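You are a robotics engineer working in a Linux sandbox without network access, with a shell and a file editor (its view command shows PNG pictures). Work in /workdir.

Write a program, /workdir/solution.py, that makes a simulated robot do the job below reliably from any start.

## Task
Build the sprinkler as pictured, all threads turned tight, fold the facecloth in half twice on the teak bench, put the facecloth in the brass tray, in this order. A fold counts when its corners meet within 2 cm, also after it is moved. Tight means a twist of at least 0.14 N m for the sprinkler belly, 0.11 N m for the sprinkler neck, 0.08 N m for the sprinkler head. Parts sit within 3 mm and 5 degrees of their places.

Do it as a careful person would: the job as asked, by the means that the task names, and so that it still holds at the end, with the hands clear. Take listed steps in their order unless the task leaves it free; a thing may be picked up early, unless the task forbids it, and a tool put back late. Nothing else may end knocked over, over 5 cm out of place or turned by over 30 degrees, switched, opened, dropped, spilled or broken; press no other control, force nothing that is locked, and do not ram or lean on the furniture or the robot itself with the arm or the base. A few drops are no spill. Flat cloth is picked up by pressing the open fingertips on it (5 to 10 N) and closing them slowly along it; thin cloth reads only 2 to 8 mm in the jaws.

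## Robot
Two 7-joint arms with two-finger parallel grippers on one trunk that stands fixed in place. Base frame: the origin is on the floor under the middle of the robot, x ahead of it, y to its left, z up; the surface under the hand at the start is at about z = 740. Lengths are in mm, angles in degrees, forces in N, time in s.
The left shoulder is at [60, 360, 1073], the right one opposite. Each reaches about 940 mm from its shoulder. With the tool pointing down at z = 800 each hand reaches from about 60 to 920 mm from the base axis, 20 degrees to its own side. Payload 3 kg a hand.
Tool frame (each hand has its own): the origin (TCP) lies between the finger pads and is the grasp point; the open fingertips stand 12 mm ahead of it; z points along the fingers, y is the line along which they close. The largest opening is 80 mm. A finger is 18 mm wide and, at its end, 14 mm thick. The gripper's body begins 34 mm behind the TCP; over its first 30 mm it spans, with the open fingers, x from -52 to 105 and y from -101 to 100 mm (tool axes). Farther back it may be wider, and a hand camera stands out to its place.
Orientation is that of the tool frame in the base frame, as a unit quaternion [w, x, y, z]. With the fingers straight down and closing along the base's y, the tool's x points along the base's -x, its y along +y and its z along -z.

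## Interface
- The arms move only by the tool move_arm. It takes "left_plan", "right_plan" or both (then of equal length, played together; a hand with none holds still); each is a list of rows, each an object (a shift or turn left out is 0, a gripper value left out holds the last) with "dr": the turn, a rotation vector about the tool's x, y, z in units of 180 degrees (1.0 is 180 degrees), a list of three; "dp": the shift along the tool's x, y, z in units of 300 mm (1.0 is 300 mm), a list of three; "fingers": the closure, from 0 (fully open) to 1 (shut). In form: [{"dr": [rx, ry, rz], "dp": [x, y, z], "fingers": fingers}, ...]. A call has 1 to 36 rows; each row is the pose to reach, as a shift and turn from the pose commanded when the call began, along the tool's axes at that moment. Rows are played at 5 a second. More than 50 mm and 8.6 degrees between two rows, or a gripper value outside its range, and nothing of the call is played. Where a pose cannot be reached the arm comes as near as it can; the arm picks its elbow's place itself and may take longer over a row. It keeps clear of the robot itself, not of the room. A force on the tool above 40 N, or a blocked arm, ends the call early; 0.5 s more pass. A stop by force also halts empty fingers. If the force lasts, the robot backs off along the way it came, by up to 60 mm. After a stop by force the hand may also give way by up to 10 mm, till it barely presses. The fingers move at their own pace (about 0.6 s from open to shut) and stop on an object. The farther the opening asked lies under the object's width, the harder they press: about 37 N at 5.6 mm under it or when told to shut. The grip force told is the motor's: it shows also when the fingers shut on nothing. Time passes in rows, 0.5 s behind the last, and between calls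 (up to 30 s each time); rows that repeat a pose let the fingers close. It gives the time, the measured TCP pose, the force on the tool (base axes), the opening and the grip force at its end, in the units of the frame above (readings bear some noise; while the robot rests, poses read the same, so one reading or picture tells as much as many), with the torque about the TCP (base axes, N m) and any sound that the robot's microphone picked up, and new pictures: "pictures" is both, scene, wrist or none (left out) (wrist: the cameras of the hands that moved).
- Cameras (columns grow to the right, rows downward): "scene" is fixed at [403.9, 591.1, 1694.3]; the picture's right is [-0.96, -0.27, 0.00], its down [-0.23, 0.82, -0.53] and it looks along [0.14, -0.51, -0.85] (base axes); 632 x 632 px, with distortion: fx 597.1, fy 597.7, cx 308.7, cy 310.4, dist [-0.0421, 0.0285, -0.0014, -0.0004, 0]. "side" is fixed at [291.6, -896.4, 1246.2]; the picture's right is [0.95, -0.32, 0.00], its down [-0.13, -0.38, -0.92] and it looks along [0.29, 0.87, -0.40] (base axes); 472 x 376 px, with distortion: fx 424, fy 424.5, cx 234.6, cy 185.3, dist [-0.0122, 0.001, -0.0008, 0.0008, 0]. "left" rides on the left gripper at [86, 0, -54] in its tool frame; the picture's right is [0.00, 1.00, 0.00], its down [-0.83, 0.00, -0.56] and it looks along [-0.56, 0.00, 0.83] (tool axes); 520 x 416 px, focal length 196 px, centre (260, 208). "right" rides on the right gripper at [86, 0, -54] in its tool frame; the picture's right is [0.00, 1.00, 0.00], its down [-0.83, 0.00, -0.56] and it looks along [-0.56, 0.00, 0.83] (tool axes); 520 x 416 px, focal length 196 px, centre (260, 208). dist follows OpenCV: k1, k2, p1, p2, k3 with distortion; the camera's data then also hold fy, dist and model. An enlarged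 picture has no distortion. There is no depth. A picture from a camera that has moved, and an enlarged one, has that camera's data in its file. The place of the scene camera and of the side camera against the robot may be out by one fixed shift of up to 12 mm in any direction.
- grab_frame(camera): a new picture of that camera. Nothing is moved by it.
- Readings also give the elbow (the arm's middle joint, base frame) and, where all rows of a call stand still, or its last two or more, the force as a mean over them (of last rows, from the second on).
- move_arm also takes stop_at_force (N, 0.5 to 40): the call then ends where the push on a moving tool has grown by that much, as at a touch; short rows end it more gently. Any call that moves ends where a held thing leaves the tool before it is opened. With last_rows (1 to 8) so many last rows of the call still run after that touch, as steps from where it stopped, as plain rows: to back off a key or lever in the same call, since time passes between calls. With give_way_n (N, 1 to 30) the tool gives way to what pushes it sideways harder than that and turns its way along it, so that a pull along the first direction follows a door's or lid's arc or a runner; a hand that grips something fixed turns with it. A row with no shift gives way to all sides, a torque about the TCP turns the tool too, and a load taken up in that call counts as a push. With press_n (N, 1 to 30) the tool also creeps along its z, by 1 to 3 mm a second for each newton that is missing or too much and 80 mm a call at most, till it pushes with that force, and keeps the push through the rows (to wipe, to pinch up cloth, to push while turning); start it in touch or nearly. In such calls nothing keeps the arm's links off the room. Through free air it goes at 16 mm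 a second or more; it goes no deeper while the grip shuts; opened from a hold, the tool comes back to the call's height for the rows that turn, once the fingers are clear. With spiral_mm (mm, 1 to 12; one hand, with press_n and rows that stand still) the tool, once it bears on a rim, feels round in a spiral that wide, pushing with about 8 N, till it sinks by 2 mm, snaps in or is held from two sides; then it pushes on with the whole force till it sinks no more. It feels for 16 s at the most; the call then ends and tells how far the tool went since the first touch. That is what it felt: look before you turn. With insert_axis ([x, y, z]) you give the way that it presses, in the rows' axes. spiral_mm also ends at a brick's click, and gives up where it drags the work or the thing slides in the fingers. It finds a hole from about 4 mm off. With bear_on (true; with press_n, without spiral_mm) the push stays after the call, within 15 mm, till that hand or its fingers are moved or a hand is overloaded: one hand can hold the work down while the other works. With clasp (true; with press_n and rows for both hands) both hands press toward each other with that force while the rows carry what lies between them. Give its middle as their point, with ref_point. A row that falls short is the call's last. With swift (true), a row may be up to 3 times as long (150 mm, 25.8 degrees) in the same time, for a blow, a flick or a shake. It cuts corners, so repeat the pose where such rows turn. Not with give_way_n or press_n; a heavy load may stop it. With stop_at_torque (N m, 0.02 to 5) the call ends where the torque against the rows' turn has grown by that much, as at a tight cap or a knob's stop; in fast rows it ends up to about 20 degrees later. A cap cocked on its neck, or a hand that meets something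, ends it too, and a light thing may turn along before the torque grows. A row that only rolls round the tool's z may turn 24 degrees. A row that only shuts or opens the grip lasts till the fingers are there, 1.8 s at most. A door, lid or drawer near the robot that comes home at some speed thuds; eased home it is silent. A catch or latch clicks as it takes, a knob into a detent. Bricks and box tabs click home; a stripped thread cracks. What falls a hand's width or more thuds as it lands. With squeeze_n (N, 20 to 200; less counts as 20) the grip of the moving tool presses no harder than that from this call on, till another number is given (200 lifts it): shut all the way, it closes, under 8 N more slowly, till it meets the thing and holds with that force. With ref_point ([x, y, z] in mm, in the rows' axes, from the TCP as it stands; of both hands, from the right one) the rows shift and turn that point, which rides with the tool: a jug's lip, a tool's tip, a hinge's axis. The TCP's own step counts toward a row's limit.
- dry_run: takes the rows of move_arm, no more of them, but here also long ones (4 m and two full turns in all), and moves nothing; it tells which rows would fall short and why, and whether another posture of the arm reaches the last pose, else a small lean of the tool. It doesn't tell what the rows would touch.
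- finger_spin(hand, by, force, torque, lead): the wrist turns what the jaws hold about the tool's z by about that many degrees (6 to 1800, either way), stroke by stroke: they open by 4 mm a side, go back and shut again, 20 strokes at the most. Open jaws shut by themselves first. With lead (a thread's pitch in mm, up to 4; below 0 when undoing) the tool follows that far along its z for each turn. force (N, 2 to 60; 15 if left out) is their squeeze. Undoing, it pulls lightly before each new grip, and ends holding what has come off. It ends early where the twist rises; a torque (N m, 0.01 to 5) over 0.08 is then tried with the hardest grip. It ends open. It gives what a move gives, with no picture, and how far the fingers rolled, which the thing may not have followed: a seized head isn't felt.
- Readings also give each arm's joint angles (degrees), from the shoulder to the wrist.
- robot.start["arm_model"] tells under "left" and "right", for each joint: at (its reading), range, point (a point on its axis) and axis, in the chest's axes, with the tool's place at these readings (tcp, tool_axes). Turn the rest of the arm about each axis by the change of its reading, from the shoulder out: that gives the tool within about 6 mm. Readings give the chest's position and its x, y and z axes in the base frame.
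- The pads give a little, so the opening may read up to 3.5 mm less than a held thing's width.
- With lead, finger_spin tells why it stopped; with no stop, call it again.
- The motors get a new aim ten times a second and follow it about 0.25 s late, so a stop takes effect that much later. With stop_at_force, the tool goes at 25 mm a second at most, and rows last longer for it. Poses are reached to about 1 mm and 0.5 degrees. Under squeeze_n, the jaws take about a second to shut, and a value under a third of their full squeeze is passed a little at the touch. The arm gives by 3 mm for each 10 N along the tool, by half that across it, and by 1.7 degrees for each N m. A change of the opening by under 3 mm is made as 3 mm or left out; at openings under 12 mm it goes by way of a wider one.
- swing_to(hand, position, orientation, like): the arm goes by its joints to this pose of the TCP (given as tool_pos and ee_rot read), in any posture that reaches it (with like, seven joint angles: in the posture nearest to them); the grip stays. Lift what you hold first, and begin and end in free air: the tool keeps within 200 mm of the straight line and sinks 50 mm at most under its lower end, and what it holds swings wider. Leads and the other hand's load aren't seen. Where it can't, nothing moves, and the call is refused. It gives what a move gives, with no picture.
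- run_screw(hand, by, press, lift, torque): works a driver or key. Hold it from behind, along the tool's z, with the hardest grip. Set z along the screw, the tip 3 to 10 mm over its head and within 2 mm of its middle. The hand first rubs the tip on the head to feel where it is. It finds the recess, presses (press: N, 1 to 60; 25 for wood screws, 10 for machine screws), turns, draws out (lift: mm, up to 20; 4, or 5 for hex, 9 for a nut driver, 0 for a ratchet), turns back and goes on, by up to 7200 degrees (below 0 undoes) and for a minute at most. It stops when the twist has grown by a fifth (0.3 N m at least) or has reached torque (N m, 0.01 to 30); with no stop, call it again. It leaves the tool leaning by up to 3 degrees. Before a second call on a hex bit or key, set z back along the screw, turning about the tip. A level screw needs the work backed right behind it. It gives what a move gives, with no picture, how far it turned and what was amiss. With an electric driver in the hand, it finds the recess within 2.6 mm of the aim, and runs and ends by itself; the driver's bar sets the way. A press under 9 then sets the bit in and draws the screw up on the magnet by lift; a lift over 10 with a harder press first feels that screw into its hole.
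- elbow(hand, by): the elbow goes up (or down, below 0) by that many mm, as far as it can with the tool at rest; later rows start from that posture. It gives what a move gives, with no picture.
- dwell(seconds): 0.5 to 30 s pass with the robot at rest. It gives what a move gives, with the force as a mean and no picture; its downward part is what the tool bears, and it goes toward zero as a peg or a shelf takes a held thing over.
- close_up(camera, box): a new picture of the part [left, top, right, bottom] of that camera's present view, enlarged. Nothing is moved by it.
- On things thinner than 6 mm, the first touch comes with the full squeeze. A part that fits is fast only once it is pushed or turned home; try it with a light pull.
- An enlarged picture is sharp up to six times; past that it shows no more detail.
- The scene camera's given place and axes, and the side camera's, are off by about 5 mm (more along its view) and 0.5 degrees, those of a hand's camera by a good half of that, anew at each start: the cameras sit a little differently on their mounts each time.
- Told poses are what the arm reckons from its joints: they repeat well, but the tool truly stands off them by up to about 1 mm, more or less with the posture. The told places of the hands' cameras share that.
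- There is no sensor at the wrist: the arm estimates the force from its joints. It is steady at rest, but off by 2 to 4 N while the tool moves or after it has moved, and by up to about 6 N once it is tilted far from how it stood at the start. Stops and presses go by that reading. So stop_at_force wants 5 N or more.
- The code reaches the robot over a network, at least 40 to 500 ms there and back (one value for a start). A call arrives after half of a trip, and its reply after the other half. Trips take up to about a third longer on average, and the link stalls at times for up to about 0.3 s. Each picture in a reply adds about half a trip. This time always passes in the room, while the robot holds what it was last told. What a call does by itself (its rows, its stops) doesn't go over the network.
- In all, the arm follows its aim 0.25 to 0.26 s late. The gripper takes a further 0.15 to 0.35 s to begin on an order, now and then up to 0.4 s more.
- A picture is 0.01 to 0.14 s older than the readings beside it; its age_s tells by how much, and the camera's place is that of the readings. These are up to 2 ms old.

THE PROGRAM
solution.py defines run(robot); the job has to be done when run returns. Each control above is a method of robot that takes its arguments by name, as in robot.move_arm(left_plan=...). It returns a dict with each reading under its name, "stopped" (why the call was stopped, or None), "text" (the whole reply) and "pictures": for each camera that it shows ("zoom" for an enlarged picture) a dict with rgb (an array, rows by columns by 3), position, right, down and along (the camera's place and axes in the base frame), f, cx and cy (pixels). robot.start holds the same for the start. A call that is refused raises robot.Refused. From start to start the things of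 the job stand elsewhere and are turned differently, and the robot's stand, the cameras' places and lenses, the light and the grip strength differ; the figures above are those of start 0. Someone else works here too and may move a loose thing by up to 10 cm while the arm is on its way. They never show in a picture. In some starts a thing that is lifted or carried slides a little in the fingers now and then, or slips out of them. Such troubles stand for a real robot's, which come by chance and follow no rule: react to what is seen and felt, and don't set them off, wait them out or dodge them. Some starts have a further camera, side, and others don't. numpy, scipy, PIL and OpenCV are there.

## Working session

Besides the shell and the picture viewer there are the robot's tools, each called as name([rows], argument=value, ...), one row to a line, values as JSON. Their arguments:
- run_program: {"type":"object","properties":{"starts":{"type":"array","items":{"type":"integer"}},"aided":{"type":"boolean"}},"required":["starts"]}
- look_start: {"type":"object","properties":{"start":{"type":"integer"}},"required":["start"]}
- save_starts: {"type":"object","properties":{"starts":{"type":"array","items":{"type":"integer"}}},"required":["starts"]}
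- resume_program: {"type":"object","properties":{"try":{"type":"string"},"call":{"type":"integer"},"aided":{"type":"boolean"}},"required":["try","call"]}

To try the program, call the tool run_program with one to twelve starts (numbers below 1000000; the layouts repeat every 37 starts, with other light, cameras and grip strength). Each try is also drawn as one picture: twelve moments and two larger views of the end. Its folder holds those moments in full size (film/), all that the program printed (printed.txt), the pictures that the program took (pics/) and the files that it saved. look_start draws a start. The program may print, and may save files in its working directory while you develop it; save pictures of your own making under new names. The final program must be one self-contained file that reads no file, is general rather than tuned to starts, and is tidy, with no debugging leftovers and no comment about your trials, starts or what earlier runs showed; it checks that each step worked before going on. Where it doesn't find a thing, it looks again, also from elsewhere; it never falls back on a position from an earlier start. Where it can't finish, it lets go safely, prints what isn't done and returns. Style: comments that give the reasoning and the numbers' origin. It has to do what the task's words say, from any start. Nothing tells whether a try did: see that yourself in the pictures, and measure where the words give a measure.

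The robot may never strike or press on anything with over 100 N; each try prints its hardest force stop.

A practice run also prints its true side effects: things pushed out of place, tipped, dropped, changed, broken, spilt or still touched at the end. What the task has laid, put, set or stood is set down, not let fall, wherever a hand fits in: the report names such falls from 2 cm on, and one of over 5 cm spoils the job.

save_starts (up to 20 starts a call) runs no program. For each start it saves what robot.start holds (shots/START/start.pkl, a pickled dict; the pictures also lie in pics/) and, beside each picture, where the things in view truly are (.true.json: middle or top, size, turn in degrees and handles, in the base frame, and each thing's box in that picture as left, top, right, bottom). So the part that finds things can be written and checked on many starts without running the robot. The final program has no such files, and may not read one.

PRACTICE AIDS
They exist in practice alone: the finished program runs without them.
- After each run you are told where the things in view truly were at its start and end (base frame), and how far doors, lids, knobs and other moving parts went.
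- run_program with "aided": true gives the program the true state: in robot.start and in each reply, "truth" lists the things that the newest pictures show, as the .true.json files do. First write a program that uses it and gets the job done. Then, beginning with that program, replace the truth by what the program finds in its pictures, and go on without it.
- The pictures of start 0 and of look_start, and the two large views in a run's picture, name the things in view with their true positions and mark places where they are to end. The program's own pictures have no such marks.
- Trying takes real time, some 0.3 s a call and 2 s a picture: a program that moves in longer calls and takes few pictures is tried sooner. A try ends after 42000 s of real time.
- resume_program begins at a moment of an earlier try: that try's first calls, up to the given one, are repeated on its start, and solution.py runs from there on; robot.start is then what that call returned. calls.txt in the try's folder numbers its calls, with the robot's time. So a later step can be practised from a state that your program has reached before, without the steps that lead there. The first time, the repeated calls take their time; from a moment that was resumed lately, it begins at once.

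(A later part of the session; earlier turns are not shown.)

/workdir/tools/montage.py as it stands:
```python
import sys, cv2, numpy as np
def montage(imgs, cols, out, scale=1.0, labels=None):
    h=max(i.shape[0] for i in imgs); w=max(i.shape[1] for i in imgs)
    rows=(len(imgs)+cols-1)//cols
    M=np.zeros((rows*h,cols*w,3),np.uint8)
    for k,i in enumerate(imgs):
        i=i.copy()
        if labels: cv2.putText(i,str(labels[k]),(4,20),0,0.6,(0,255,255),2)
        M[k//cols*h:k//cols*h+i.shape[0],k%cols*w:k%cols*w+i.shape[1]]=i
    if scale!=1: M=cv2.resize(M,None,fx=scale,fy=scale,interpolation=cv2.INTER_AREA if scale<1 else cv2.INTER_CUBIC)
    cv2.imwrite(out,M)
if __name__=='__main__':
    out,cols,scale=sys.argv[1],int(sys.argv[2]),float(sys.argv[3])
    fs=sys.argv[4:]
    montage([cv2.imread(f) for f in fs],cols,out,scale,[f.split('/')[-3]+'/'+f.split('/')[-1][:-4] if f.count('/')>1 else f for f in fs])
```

run_program(starts=[10,28], aided=true)

```text
start 10: the program ran to its end; ended at 194 s after 85 calls; force stops 1, the hardest at 78 N; side effects: none; picture: runs/011_start10/film.png
truly, at the start (base frame, mm): sprinkler foot middle [508.0, 195.0, 769.0], turned -90.0 degrees; sieve thimble middle [374.0, 358.0, 762.0], turned 14.0 degrees; petal collar middle [423.0, 178.0, 755.0], turned 12.0 degrees; sprinkler belly middle [605.0, 258.0, 776.0], turned 52.0 degrees; sprinkler neck middle [510.0, 294.0, 761.0], turned -36.0 degrees; sprinkler head middle [374.0, 280.0, 763.0], turned -147.0 degrees; facecloth middle [660.0, -343.0, 761.0], its own corners [[595.0, -261.0, 769.0], [679.0, -233.0, 743.0], [692.0, -277.0, 746.0], [563.0, -405.0, 745.0]], 27% lying open; teak bench top [683.0, 128.0, 740.0], turned -90.0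 degrees; towel tray top [525.0, -38.0, 744.0], turned -89.0 degrees; sprinkler board middle [488.0, 257.0, 745.0], turned -90.0 degrees; brass tray middle [525.0, -38.0, 749.0], turned -89.0 degrees; sprinkler leaflet middle [797.0, 40.0, 873.0], turned -95.0 degrees
truly, at the end (base frame, mm): sprinkler foot middle [508.0, 195.0, 769.0], turned -90.0 degrees; sieve thimble middle [374.0, 358.0, 762.0], turned 14.0 degrees; petal collar middle [423.0, 178.0, 755.0], turned 12.0 degrees; sprinkler belly middle [605.0, 258.0, 776.0], turned 52.0 degrees; sprinkler neck middle [510.0, 294.0, 761.0], turned -36.0 degrees; sprinkler head middle [374.0, 280.0, 763.0], turned -147.0 degrees; facecloth middle [491.0, -31.0, 762.0], its own corners [[456.0, 56.0, 747.0], [392.0, -11.0, 747.0], [526.0, -130.0, 757.0], [474.0, -5.0, 747.0]], 26% lying open; teak bench top [683.0, 128.0, 740.0], turned -90.0 degrees; towel tray top [522.0, -41.0, 744.0], turned -88.0 degrees; brass tray middle [522.0, -41.0, 749.0], turned -88.0 degrees; sprinkler board middle [488.0, 257.0, 745.0], turned -90.0 degrees; sprinkler leaflet middle [799.0, 41.0, 873.0], turned -95.0 degrees

start 28: the program ran to its end; ended at 190 s after 85 calls; force stops 0; side effects: none; picture: runs/011_start28/film.png
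truly, at the start (base frame, mm): sprinkler foot middle [608.0, 149.0, 769.0], turned -88.0 degrees; sieve thimble middle [441.0, 326.0, 752.0], turned 93.0 degrees; petal collar middle [500.0, 202.0, 755.0], turned 129.0 degrees; sprinkler belly middle [706.0, 241.0, 776.0], turned -84.0 degrees; sprinkler neck middle [602.0, 255.0, 761.0], turned 78.0 degrees; sprinkler head middle [527.0, 62.0, 753.0], turned 100.0 degrees; facecloth middle [663.0, -466.0, 762.0], its own corners [[642.0, -361.0, 770.0], [731.0, -375.0, 743.0], [721.0, -416.0, 749.0], [546.0, -491.0, 748.0]], 26% lying open; teak bench top [783.0, 78.0, 740.0], turned -90.0 degrees; towel tray top [603.0, -103.0, 744.0], turned -104.0 degrees; sprinkler board middle [586.0, 211.0, 745.0], turned -88.0 degrees; brass tray middle [603.0, -103.0, 749.0], turned -104.0 degrees; sprinkler leaflet middle [904.0, 132.0, 873.0], turned -94.0 degrees
truly, at the end (base frame, mm): sprinkler foot middle [608.0, 149.0, 769.0], turned -88.0 degrees; sieve thimble middle [441.0, 326.0, 752.0], turned 93.0 degrees; petal collar middle [500.0, 202.0, 755.0], turned 129.0 degrees; sprinkler belly middle [706.0, 241.0, 776.0], turned -84.0 degrees; sprinkler neck middle [602.0, 255.0, 761.0], turned 78.0 degrees; sprinkler head middle [527.0, 62.0, 753.0], turned 100.0 degrees; facecloth middle [529.0, -407.0, 754.0], its own corners [[453.0, -462.0, 743.0], [547.0, -465.0, 782.0], [465.0, -323.0, 743.0], [434.0, -389.0, 749.0]], 32% lying open; teak bench top [783.0, 78.0, 740.0], turned -90.0 degrees; towel tray top [603.0, -103.0, 744.0], turned -104.0 degrees; brass tray middle [603.0, -103.0, 749.0], turned -104.0 degrees; sprinkler board middle [586.0, 211.0, 745.0], turned -88.0 degrees
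```

```bash
cd /workdir; for d in $(ls -d runs/* | tail -2); do echo $d; tail -n +10 $d/log.txt | sed -E 's/ T=\[[^]]*\]//g; s/stop=None//g' | cut -c1-230; done;  python3 tools/montage.py v/a.png 5 0.7 $(for d in $(ls -d runs/* | tail -2); do ls $d/pics/*side.png | grep -v /000_ | sort; ls $d/o_*.png; ls $d/pics/000_side.png; done)
```

```text
runs/011_start10
left t=37.7 pos=[504.9, -189.7, 939.1] F=[1.7, 1.5, 3.4] w=3.0 g=42.4 
left t=44.5 pos=[383.4, -180.8, 1060.4] F=[4.1, -1.2, -0.4] w=3.0 g=42.3  right t=44.5 pos=[712.1, -300.7, 1060.0] F=[-1.3, 0.2, -0.7] w=5.2 g=6.3  [47.2, 14.8, 13.2, 101.1, -3.6, 64.1, 41.4] [5.7, 19.2, -0.5, 94.3, -0.4, 66.5, -1
corners [[739, -320, 804], [715, -303, 1046], [375, -177, 1072], [371, -170, 795]] open 0.12 top 1072.0
left t=50.6 pos=[326.0, -334.2, 848.8] F=[2.8, 1.3, -0.6] w=3.0 g=41.9  right t=50.6 pos=[655.5, -455.4, 850.1] F=[-0.3, 0.5, 0.0] w=5.2 g=6.5 
corners [[753, -277, 745], [659, -457, 836], [320, -327, 861], [381, -147, 743]] open 0.82 top 861.0
corners [[753, -277, 745], [706, -373, 763], [339, -252, 749], [381, -147, 743]] open 0.71 top 763.0
stopped stopped in row 1 (left hand): the force on the tool passed its limit at 78 N (the readings are from after the stop); the commanded pose is now the measured one
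['stops so far: 1, the hardest at 78 N', 'stopped in row 1 (left hand): the force on the tool passed its limit at 78 N (the readings are from after the stop); the commanded pose is now the measured one']
left t=79.2 pos=[389.0, -161.8, 769.9] F=[-0.2, 2.7, 6.8] w=33.7 g=0.5  right t=79.2 pos=[736.7, -282.0, 756.7] F=[-0.2, -1.0, 3.4] w=34.4 g=0.5  ['stops so far: 1, the hardest at 78 N']
left t=86.7 pos=[389.9, -161.4, 769.8] F=[0.6, -0.2, 1.4] w=12.6 g=0.0 stop=stopped in row 7 (right hand): the held thing left the tool; the commanded pose is now the measured one right t=86.7 pos=[737.9, -282.2, 756.9] F=[0.9, 0.
L 368.0659843224228
['stops so far: 1, the hardest at 78 N']
corners [[716, -412, 779], [710, -363, 755], [352, -247, 748], [438, -154, 743]] open 0.5 top 779.0
['stops so far: 1, the hardest at 78 N']
corners [[716, -412, 779], [710, -363, 755], [352, -247, 748], [438, -154, 743]] open 0.5 top 779.0
['stops so far: 1, the hardest at 78 N']
corners [[724, -386, 765], [713, -355, 750], [352, -247, 749], [438, -154, 743]] open 0.5 top 771.0
['stops so far: 1, the hardest at 78 N']
corners [[720, -395, 777], [712, -354, 753], [344, -253, 748], [438, -154, 743]] open 0.51 top 777.0
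['stops so far: 1, the hardest at 78 N']
['stops so far: 1, the hardest at 78 N']
right t=128.0 pos=[669.8, -410.8, 759.1] F=[-2.1, -0.4, 6.4] w=39.6 g=0.2  ['stops so far: 1, the hardest at 78 N']
right t=136.4 pos=[670.8, -411.0, 759.4] F=[1.3, 1.8, 7.0] w=7.0 g=11.3  ['stops so far: 1, the hardest at 78 N']
['stops so far: 1, the hardest at 78 N']
corners [[533, -221, 751], [391, -209, 780], [343, -253, 749], [434, -152, 743]] open 0.29 top 790.0
corners [[533, -221, 750], [377, -191, 743], [351, -260, 748], [432, -153, 743]] open 0.3 top 791.0
['stops so far: 1, the hardest at 78 N']
['stops so far: 1, the hardest at 78 N']
right t=164.2 pos=[397.2, -255.7, 764.6] F=[0.9, -1.1, 7.6] w=50.0 g=0.3  ['stops so far: 1, the hardest at 78 N']
right t=168.8 pos=[397.0, -255.7, 766.7] F=[0.6, 0.8, 6.9] w=11.1 g=41.9  ['stops so far: 1, the hardest at 78 N']
['stops so far: 1, the hardest at 78 N']
corners [[515, -241, 901], [457, -290, 932], [421, -327, 973], [449, -277, 892]] open 0.16 top 1010.0
['stops so far: 1, the hardest at 78 N']
corners [[457, 56, 747], [392, -17, 747], [526, -124, 760], [474, -6, 747]] open 0.24 top 793.0
corners [[456, 56, 747], [392, -11, 747], [526, -130, 757], [474, -5, 747]] open 0.26 top 798.0
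runs/011_start28
left t=39.6 pos=[607.4, -274.8, 941.9] F=[-2.6, -0.6, -2.6] w=2.9 g=34.1 
['left hand out of reach, approached as far as the arm can: row 28 (row 28: the arm would meet the other arm; short by 6.0 mm and 3.0 degrees)']
left t=46.5 pos=[488.1, -269.9, 1059.0] F=[-0.1, -1.3, 0.7] w=2.9 g=33.9  right t=46.5 pos=[813.4, -392.0, 1061.0] F=[-1.2, 1.1, 1.2] w=5.1 g=7.5  [53.1, 42.6, 4.7, 57.8, -3.5, 77.9, 34.4] [-12.9, 43.3, 18.2, 57.5, -12.4, 80.8, -1
corners [[840, -408, 803], [818, -395, 1049], [479, -267, 1073], [480, -244, 797]] open 0.13 top 1073.0
['left hand out of reach, approached as far as the arm can: row 21 (row 21: the arm is stretched; short by 6.0 mm and 0.0 degrees)']
left t=52.3 pos=[431.2, -413.2, 862.6] F=[0.3, -1.4, -1.3] w=2.9 g=34.1  right t=52.3 pos=[759.0, -537.5, 859.6] F=[-0.4, 1.2, -0.6] w=5.1 g=7.0 
corners [[849, -373, 744], [764, -541, 847], [424, -405, 876], [481, -224, 743]] open 0.76 top 876.0
corners [[849, -373, 744], [810, -470, 761], [452, -323, 749], [481, -224, 743]] open 0.71 top 761.0
left t=82.9 pos=[489.6, -238.3, 755.1] F=[-1.9, 1.3, 6.5] w=34.0 g=0.1  right t=82.9 pos=[834.1, -377.0, 755.3] F=[-3.2, 0.1, 5.4] w=34.4 g=0.8  []
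left t=91.7 pos=[490.3, -239.1, 760.7] F=[-3.6, -0.6, 7.3] w=3.8 g=34.1  right t=91.7 pos=[834.1, -378.1, 755.8] F=[-0.8, -1.5, 7.0] w=3.6 g=10.8  []
L 371.02141000203
['left hand out of reach, approached as far as the arm can: row 12 (row 12: the arm is stretched; short by 8.0 mm and 0.0 degrees)']
corners [[814, -474, 902], [802, -512, 813], [447, -365, 808], [445, -337, 899]] open 0.28 top 918.0
['left hand out of reach, approached as far as the arm can: row 25 (row 25: the arm is stretched; short by 6.0 mm and 1.0 degrees)']
corners [[787, -549, 843], [844, -414, 743], [464, -325, 743], [417, -413, 852]] open 0.59 top 859.0
['left hand out of reach, approached as far as the arm can: row 1 (row 1: the arm is stretched; short by 8.0 mm and 3.0 degrees)']
corners [[793, -538, 840], [844, -414, 743], [464, -325, 743], [417, -414, 852]] open 0.57 top 855.0
corners [[784, -557, 756], [844, -414, 743], [464, -325, 743], [431, -382, 749]] open 0.66 top 775.0
right t=130.8 pos=[777.2, -532.3, 755.1] F=[-2.6, -0.7, 7.7] w=39.9 g=1.4  []
right t=135.6 pos=[777.2, -531.4, 755.4] F=[-2.7, 2.0, 7.2] w=4.4 g=34.1  []
corners [[400, -433, 754], [541, -459, 787], [465, -323, 743], [434, -384, 748]] open 0.32 top 796.0
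corners [[407, -434, 745], [550, -463, 785], [465, -323, 743], [440, -389, 749]] open 0.34 top 796.0
right t=162.9 pos=[452.4, -457.2, 762.0] F=[-1.2, -0.1, 6.0] w=50.2 g=0.0  []
right t=165.6 pos=[452.6, -457.2, 762.5] F=[0.0, -0.4, 3.7] w=19.6 g=2.6 stop=stopped in row 5 (right hand): the held thing left the tool; the commanded pose is now the measured one ['stopped in row 5 (right hand): the held thing 
corners [[453, -462, 743], [547, -465, 782], [465, -323, 743], [434, -389, 749]] open 0.32 top 796.0
corners [[453, -462, 743], [547, -465, 782], [465, -323, 743], [434, -389, 749]] open 0.32 top 796.0
corners [[453, -462, 743], [547, -465, 782], [465, -323, 743], [434, -389, 749]] open 0.32 top 796.0
```

View /workdir/v/a.png

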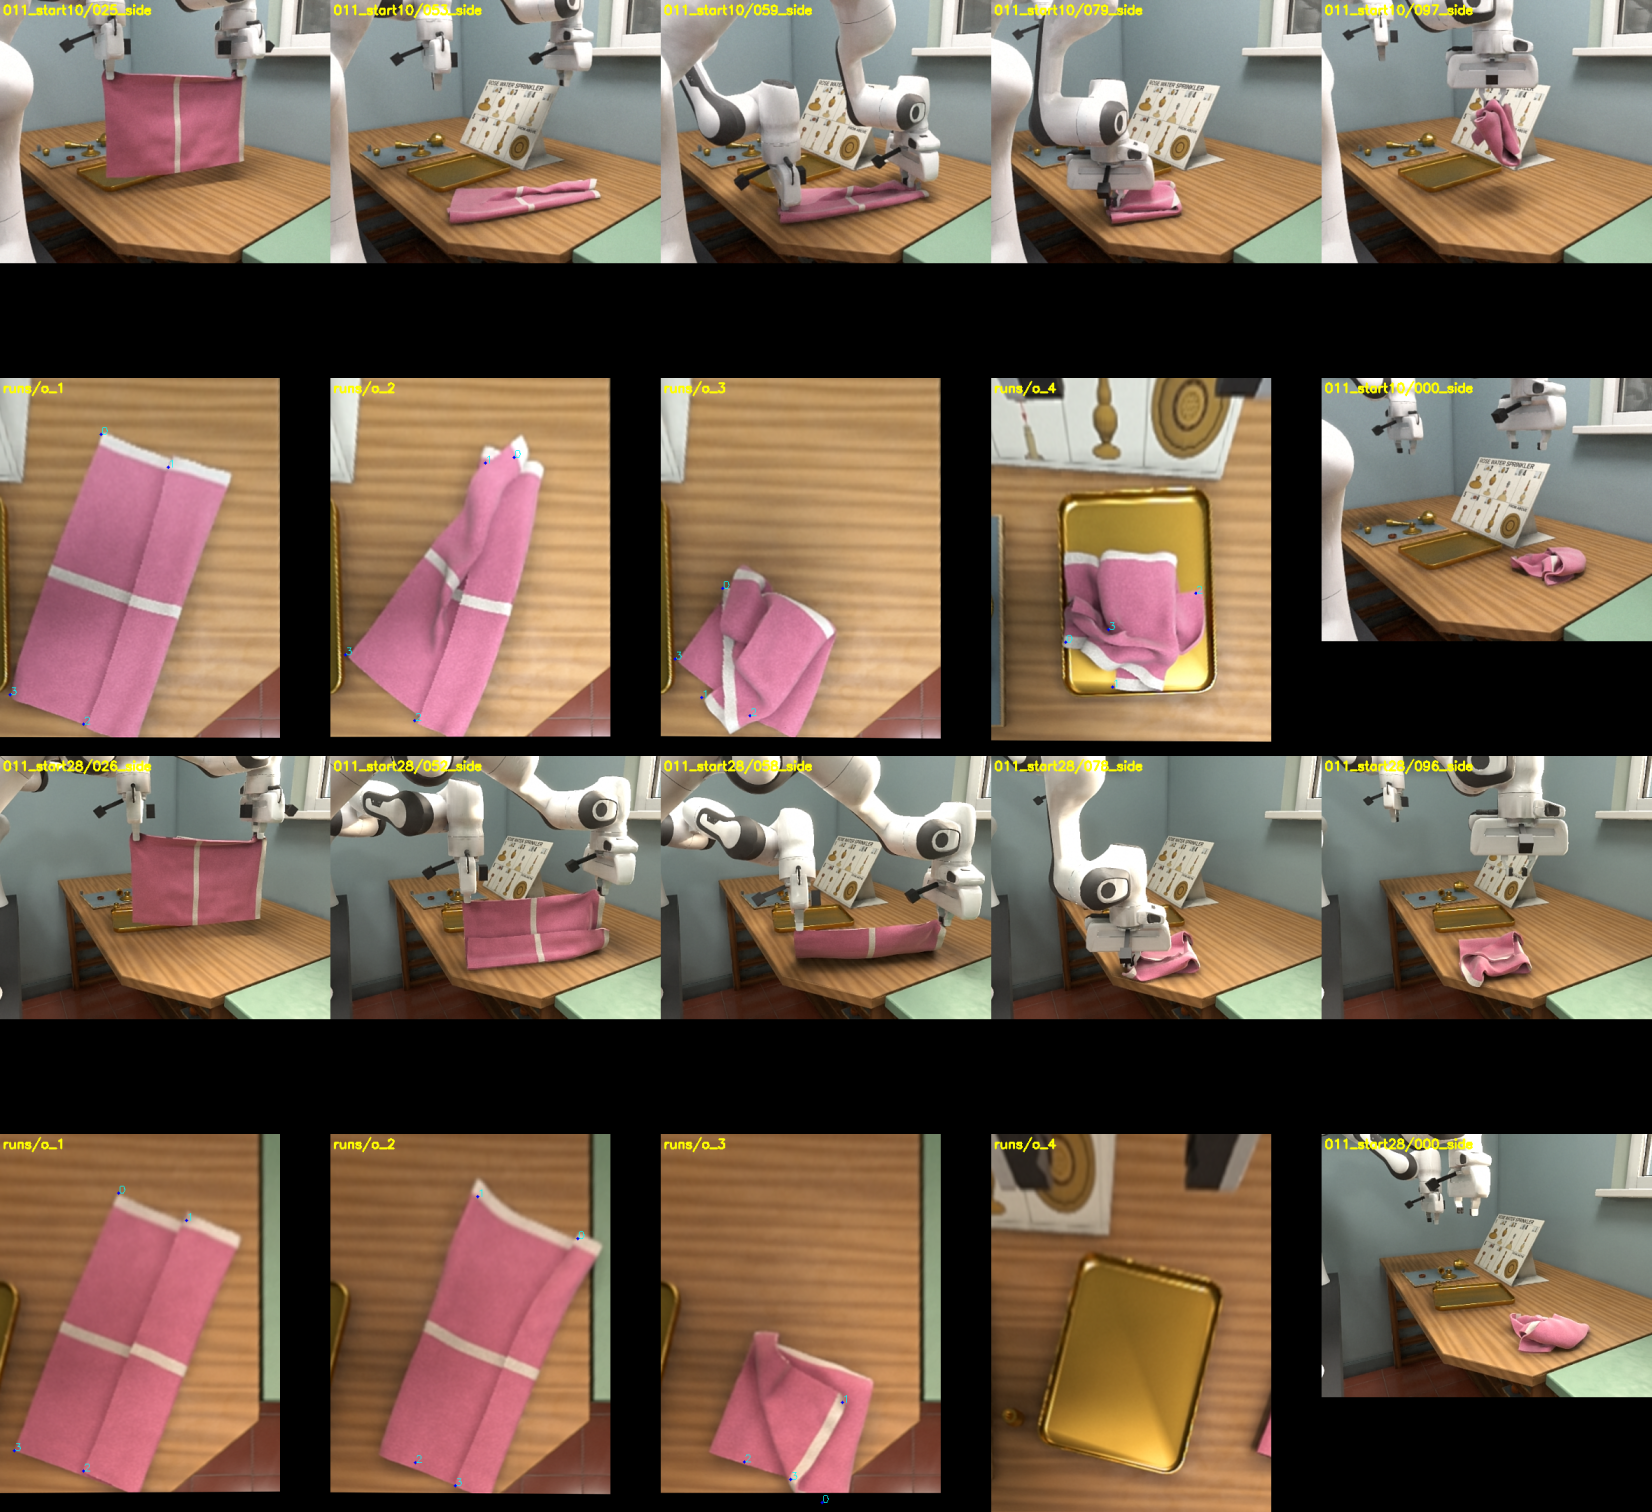

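```bash
cd /workdir; echo ------; cat base.py; echo ------; cat e1.py; echo -----; cat kin.py; ls; ls tools runs
```

```text
------
import numpy as np, cv2, pickle, json
from scipy.spatial.transform import Rotation as Rot

def unit(v):
    v=np.asarray(v,float); return v/np.linalg.norm(v)
def quat2R(q): return Rot.from_quat([q[1],q[2],q[3],q[0]]).as_matrix()
def R2quat(R):
    q=Rot.from_matrix(R).as_quat(); return [float(q[3]),float(q[0]),float(q[1]),float(q[2])]
def rot(axis,deg): return Rot.from_rotvec(unit(axis)*np.radians(deg)).as_matrix()
DOWN=np.array([[-1.,0,0],[0,1,0],[0,0,-1]])
def down(yaw=0): return rot([0,0,1],yaw)@DOWN
def frame(z,y):
    z=unit(z); y=np.asarray(y,float); y=unit(y-z*(y@z)); return np.column_stack([np.cross(y,z),y,z])

class Bot:
    def __init__(s,robot):
        s.r=robot; s.last=robot.start; s.n=0
        s.cmd={h:(np.array(s.last[h+'_tool_pos']),quat2R(s.last[h+'_ee_rot'])) for h in('left','right')}
    def pose(s,h): return np.array(s.last[h+'_tool_pos']),quat2R(s.last[h+'_ee_rot'])
    def rows(s,h,poses,fingers=None):
        p0,R0=s.pose(h); out=[]
        for p,R in poses:
            r={'dp':list(map(float,R0.T@(p-p0)/300)),'dr':list(map(float,Rot.from_matrix(R0.T@R).as_rotvec()/np.pi))}
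            if fingers is not None: r['fingers']=fingers
            out.append(r)
        return out
    def path(s,h,p,R=None,step=40,astep=8):
        p0,R0=s.pose(h); p=np.asarray(p,float)
        if R is None: R=R0
        rv=Rot.from_matrix(R0.T@R).as_rotvec()
        n=int(max(1,np.ceil(np.linalg.norm(p-p0)/step),np.ceil(np.degrees(np.linalg.norm(rv))/astep)))
        return [(p0+(p-p0)*k/n,R0@Rot.from_rotvec(rv*k/n).as_matrix()) for k in range(1,n+1)]
    def go(s,h,p,R=None,fingers=None,step=40,astep=8,**kw):
        P=s.path(h,p,R,step,astep)
        for i in range(0,len(P),36):
            s.last=s.r.move_arm(**{h+'_plan':s.rows(h,P[i:i+36],fingers)},**kw)
            if s.last['stopped']: print('stopped',s.last['stopped']); break
        return s.last
    def save(s,name,pic):
        cv2.imwrite(name+'.png',pic['rgb'][:,:,::-1])
        json.dump({k:(v.tolist() if hasattr(v,'tolist') else v) for k,v in pic.items() if k!='rgb'},open(name+'.json','w'))
    def truth(s,name):
        for t in s.last.get('truth') or s.r.start['truth']:
            if t['name']==name: return t

def project(pic,P):
    P=np.asarray(P,float)-pic['position']
    z=P@pic['along']; x=P@pic['right']/z; y=P@pic['down']/z
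    if 'dist' in pic:
        k1,k2,p1,p2,k3=pic['dist']; r2=x*x+y*y; g=1+k1*r2+k2*r2*r2+k3*r2**3
        x,y=x*g+2*p1*x*y+p2*(r2+2*x*x),y*g+p1*(r2+2*y*y)+2*p2*x*y
    return np.stack([pic['cx']+pic['f']*x,pic['cy']+pic.get('fy',pic['f'])*y],-1)
CAM_P=np.array([86,0,-54.]); CAM_A=unit([-0.5626,0,0.8267])
def campic(p,R):
    return dict(position=p+R@CAM_P,right=R@np.array([0,1,0.]),along=R@CAM_A,down=R@np.cross(CAM_A,[0,1,0]),f=195.8,cx=260.,cy=208.)
def zoom_at(b,h,P,mag):
    u,v=project(campic(*b.pose(h)),P); w,hh=260/mag,208/mag
    u=np.clip(u,w,520-w); v=np.clip(v,hh,416-hh)
    return b.r.close_up(camera=h,box=[float(u-w),float(v-hh),float(u+w),float(v+hh)])['pictures']['zoom']
def brief(r,h):
    return '%s t=%.1f pos=%s F=%s T=%s w=%.1f g=%.1f stop=%s'%(h,r['time_s'],r[h+'_tool_pos'],r[h+'_contact_force'],r[h+'_ft_torque'],r[h+'_grip_width'],r[h+'_finger_force'],r['stopped'])
def extra(r):
    std=('time_s','left_','right_','chest','left joints','right joints')
    return [l for l in r['text'].split('\n') if not l.startswith(std)]
def cloth(b):
    r=b.r.grab_frame(camera='scene')
    for t in r['truth']:
        if t['name']=='facecloth': return t
def go2(b,targets,fingers=None,step=40,astep=8,**kw):
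    """targets: {hand:[(p,R),...]} same number of waypoints"""
    cur={h:b.pose(h) for h in targets}; P={h:[] for h in targets}
    for k in range(len(next(iter(targets.values())))):
        n=1; seg={}
        for h in targets:
            p,R=targets[h][k]; p=np.asarray(p,float); p0,R0=cur[h]
            if R is None: R=R0
            rv=Rot.from_matrix(R0.T@R).as_rotvec(); seg[h]=(p0,R0,p,rv); cur[h]=(p,R)
            n=int(max(n,np.ceil(np.linalg.norm(p-p0)/step),np.ceil(np.degrees(np.linalg.norm(rv))/astep)))
        for h,(p0,R0,p,rv) in seg.items():
            P[h]+=[(p0+(p-p0)*i/n,R0@Rot.from_rotvec(rv*i/n).as_matrix()) for i in range(1,n+1)]
    N=len(P[h])
    for i in range(0,N,36):
        b.last=b.r.move_arm(**{h+'_plan':b.rows(h,P[h][i:i+36],fingers) for h in P},**kw)
        if b.last['stopped']: print('stopped',b.last['stopped']); break
    if extra(b.last): print(extra(b.last))
    return b.last
def pinch(b,h,p,R,opening=40,press=7,ztop=800):
    f0=1-opening/80
    z=R[:,2]; p=np.array([p[0],p[1],755.])
    b.go(h,p-z*(ztop-755)/-z[2],R,fingers=f0)
    b.go(h,p-z*15,R)
    r=b.go(h,p+z*12,R,stop_at_force=6)
    r=b.last=b.r.move_arm(**{h+'_plan':[{'fingers':f} for f in np.linspace(f0,1,8).tolist()+[1,1]]},press_n=press); print(brief(r,h),extra(r))
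def grip(b,hs,f,n=3):
    b.last=b.r.move_arm(**{h+'_plan':[{'fingers':f}]*n for h in hs})
def corners(b):
    c=cloth(b); C=np.array(c['own_corners']); print('corners',C.astype(int).tolist(),'open',c['lies_open'],'top',c['top_z']); return C
import builtins
def print(*a):
    with open('log.txt','a') as f: builtins.print(*a,file=f)
def oshot(b,h,name,x0,yc,C=None,res=1.0,z=745):
    pic=b.r.grab_frame(camera=h)['pictures'][h]
    xs=np.arange(x0+540,x0,-res); ys=np.arange(yc+200,yc-200,-res)
    X,Y=np.meshgrid(xs,ys,indexing='ij')
    uv=project(pic,np.stack([X,Y,np.full_like(X,z)],-1)).astype(np.float32)
    im=cv2.remap(pic['rgb'][:,:,::-1],uv[...,0]-0.5,uv[...,1]-0.5,cv2.INTER_CUBIC)
    for j,q in enumerate(C if C is not None else []):
        u=(int((yc+200-q[1])/res),int((x0+540-q[0])/res)); cv2.circle(im,u,2,(255,0,0),-1); cv2.putText(im,str(j),u,0,0.5,(255,255,0),1)
    cv2.imwrite(name+'.png',im)
def hdir(az): return np.array([np.cos(np.radians(az)),np.sin(np.radians(az)),0])
def azim(v): return np.degrees(np.arctan2(v[1],v[0]))
def wrap(a): return (a+180)%360-180
Z=np.array([0,0,1.])
------

def pinch2(b,T,opening=40,press=7):
    f0=1-opening/80
    go2(b,{h:[(np.array([p[0],p[1],800.]),R)] for h,(p,R) in T.items()},fingers=f0)
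    go2(b,{h:[(np.array([p[0],p[1],766.]),R)] for h,(p,R) in T.items()},fingers=f0)
    r=b.last=b.r.move_arm(**{h+'_plan':[{'fingers':f0}]*6 for h in T},press_n=press); print(*[brief(r,h) for h in T],extra(r))
    r=b.last=b.r.move_arm(**{h+'_plan':[{'fingers':f} for f in np.linspace(f0,1,8).tolist()+[1,1,1,1]] for h in T},press_n=press); print(*[brief(r,h) for h in T],extra(r))

def run(robot):
    b=Bot(robot); h='right'
    T={t['name']:t for t in robot.start['truth']}
    C=np.array(T['facecloth']['own_corners'])
    tray=np.array(T['brass tray']['centre']); x0=T['teak bench']['top'][0]-390; yR=T['teak bench']['top'][1]-647
    ty=np.radians(T['brass tray']['yaw']+90); yL=tray[1]-105*np.cos(ty)-140*abs(np.sin(ty))
    cen=np.array(T['facecloth']['centre'])
    d=C[1]-cen; a=np.degrees(np.arctan2(d[1],d[0]))-50   # hem direction
    Rz=rot([0,0,1],a)
    p=C[1]+Rz@np.array([-13,-12,0])
    R=down(a-45)
    b.go(h,[p[0],p[1],900],R,fingers=0.5)
    pinch2(b,{h:(p,R)})
    b.go(h,[cen[0],cen[1],1000],R,step=25)
    yc=(yL+yR)/2
    P=np.array([x0+220,yL-130,1290])
    az=-90; u=hdir(az); yaw=0
    b.go(h,P,down(yaw),step=25); 
    b.go('left',P-u*230-Z*190,down(-60))
    C=corners(b); print('rel',((C-P)@rot([0,0,1],yaw)).astype(int).tolist())
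    yaw+=wrap(az+180-azim(C[2]-P))
    b.go(h,P,down(yaw),astep=5); print('yaw',yaw)
    Rl=frame(u,-np.cross(u,Z))
    b.go('left',P-u*260-Z*250,down(-60))
    b.go('left',P-u*230-Z*330,Rl); print(brief(b.last,'left'),extra(b.last),b.last['left_joint angles'])
    C=corners(b)
    g=C[2]+u*12+Z*12
    b.go('left',g-u*80,Rl); print(brief(b.last,'left'),extra(b.last))
    C=corners(b); g=C[2]+u*12+Z*12
    b.go('left',g,Rl,step=20); 
    grip(b,['left'],1,8); print(brief(b.last,'left'))
    # stretch
    e=hdir(-20); s=np.cross(e,Z)
    A=np.array([x0+90,yL-35,740]); B=A+e*350
    Rr=b.pose('right')[1]
    Rl2=down(-20); Rr2=down(160)
    H=1060
    go2(b,{'left':[(g+Z*100-u*100,frame(u-Z,-np.cross(u,Z))),(A+Z*(H-740),Rl2)],'right':[(P-Z*120+[60,0,0],down(yaw+80)),(B+Z*(H-740),Rr2)]},step=25,astep=6)
    print(brief(b.last,'left'),brief(b.last,'right'),b.last['left_joint angles'],b.last['right_joint angles']); C=corners(b)
    robot.grab_frame(camera='side')
    def at(sv,hv,tilt=0): return {'left':(A+s*sv+Z*hv,rot(e,-tilt)@Rl2),'right':(B+s*sv+Z*hv,Rr2)}
    def path(pts,**kw):
        w=[at(*q) for q in pts]; return go2(b,{k:[x[k] for x in w] for k in('left','right')},**kw)
    path([(-40,280),(165,110,25)],step=15)
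    print(brief(b.last,'left'),brief(b.last,'right')); C=corners(b)
    path([(110,40,15)],step=15)
    grip(b,['left','right'],0.4,5)
    path([(60,140)]); C=corners(b)
    def look(n,C):
        b.go('left',[400,150,1100],None)
        b.go('right',[x0+200,yc,1080],None); b.go('right',[x0+200,yc,1080],down(80)); b.go('right',[x0+200,yc,1080],down(0)); oshot(b,'right',n,x0,yc,C)
    look('o_1',C)
    e2=unit((C[0]-C[3])*[1,1,0]); s2=np.cross(e2,Z); R2=down(azim(e2))
    b.go('right',C[0]+Z*200,R2)
    b.go('left',C[3]+Z*200,R2)
    pinch2(b,{'left':(C[3]+e2*13+s2*10,R2),'right':(C[0]-e2*13+s2*10,R2)},opening=34)
    L=np.linalg.norm(C[0]-C[3])-26; print('L',L)
    B=A+e*(L-4); Rr2=Rl2
    path([(40,40),(80,200),(20,300),(-40,290)],step=20); C=corners(b); robot.grab_frame(camera='side')
    path([(-30,255),(165,110,25)],step=15); C=corners(b)
    A=C[2]+e*13; B=C[1]-e*15; A[2]=B[2]=740
    path([(110,110,15),(40,55),(8,24)],step=15); C=corners(b)
    robot.grab_frame(camera='side')
    grip(b,['left','right'],0.5,5)
    path([(-10,100)]); C=corners(b)
    look('o_2',C)
    # second fold
    e2=unit((C[0]-C[3])*[1,1,0]); s2=np.cross(e2,Z); R2=down(azim(e2)+90)
    far=(C[0]+C[1])/2+s2*58; near=(C[2]+C[3])/2+s2*58; far[2]=near[2]=740
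    b.go(h,far+Z*150,R2)
    pinch2(b,{h:(far-e2*12,R2)},opening=40)
    go2(b,{h:[(far-e2*40+Z*60,R2),((far+near)/2+Z*165,R2),(near+e2*50+Z*65,R2),(near+e2*8+Z*30,R2)]},step=15); C=corners(b)
    robot.grab_frame(camera='side')
    grip(b,[h],0.5,5); b.go(h,near-e2*10+Z*120); C=corners(b)
    look('o_3',C)
    near=C.mean(0)+s2*55; near[2]=740
    b.go(h,near+Z*150,R2)
    pinch2(b,{h:(near+e2*12,R2)},opening=50)
    go2(b,{h:[(near+e2*30+Z*60,R2),(near+e2*100+Z*260,R2)]},step=15); C=corners(b)
    robot.grab_frame(camera='side')
    ta=T['brass tray']['yaw']+90; t=hdir(ta); R3=down(ta+90); tc=np.array([tray[0],tray[1],744])
    go2(b,{h:[(tc+t*100+Z*250,R3),(tc+t*90+Z*205,R3),(tc-t*60+Z*60,R3),(tc-t*85+Z*30,R3)]},step=15); C=corners(b)
    grip(b,[h],0.5,5); b.go(h,tc-t*95+Z*120); C=corners(b)
    b.go(h,tc-t*50+Z*280,down(0)); oshot(b,h,'o_4',x0,tray[1],C)
-----

class Arm:
    """Kinematics of one arm, from the joint axes that the robot tells."""
    def __init__(self, model, chest):
        self.at = np.array(model['at'], float)
        self.low, self.high = np.array(model['range'], float).T
        self.points = np.array(model['point'], float) + chest
        self.axes = np.array([unit(a) for a in model['axis']])
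        self.tcp = np.array(model['tcp'], float) + chest
        self.tool = np.array(model['tool_axes'], float).T

    def forward(self, q):
        turns = Rot.from_rotvec(self.axes * np.radians(q - self.at)[:, None]).as_matrix()
        R, t = np.eye(3), np.zeros(3)
        points, axes = np.empty((7, 3)), np.empty((7, 3))
        for i in range(7):
            points[i], axes[i] = R @ self.points[i] + t, R @ self.axes[i]
            R = R @ turns[i]
            t = points[i] - R @ self.points[i]
        return R @ self.tcp + t, R @ self.tool, points, axes

    def follow(self, q, poses):
        """joint angles along poses; returns list of q, worst miss"""
        q = np.array(q, float); out = []; worst = 0
        for p, R in poses:
            for it in range(12):
                p0, R0, points, axes = self.forward(q)
                err = np.r_[(p - p0) / 300, Rot.from_matrix(R @ R0.T).as_rotvec()]
                miss = np.linalg.norm(err) * 300
                if miss < 0.5: break
                J = np.vstack([np.cross(axes, p0 - points).T / 300, axes.T])
                room = np.minimum(q - self.low, self.high - q)
                w = np.ones(7)
                for _ in range(2):
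                    Jw = J * w
                    dq = np.degrees(w * (Jw.T @ np.linalg.solve(Jw @ Jw.T + 1e-4 * np.eye(6), err)))
                    toward = np.sign(dq) == np.sign(q - (self.low + self.high) / 2)
                    w = np.where(toward, np.clip(room / 25, 0.01, 1), 1)
                q = np.clip(q + dq * min(1, 15 / np.abs(dq).max()), self.low, self.high)
            worst = max(worst, miss); out.append(q)
        return out, worst

def interp(ways, step=40, astep=8):
    out = []
    for (p0, R0), (p, R) in zip(ways, ways[1:]):
        rv = Rot.from_matrix(R0.T @ R).as_rotvec()
        n = int(max(1, np.ceil(np.linalg.norm(p - p0) / step), np.ceil(np.degrees(np.linalg.norm(rv)) / astep)))
        out += [(p0 + (p - p0) * k / n, R0 @ Rot.from_rotvec(rv * k / n).as_matrix()) for k in range(1, n + 1)]
    return out
base.py
e1.py
kin.py
mk.sh
pics
runs
shots
solution.py
start0
tools
v
runs:
003_start0
004_start1
005_start1
006_start1
006_start10
006_start3
006_start5
007_start12
007_start16
007_start2
007_start28
007_start4
007_start7
008_start16
008_start2
008_start7
009_start10
009_start28
010_start10
010_start28
011_start10
011_start28

tools:
k1.py
montage.py
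ortho.py
truth.py
```

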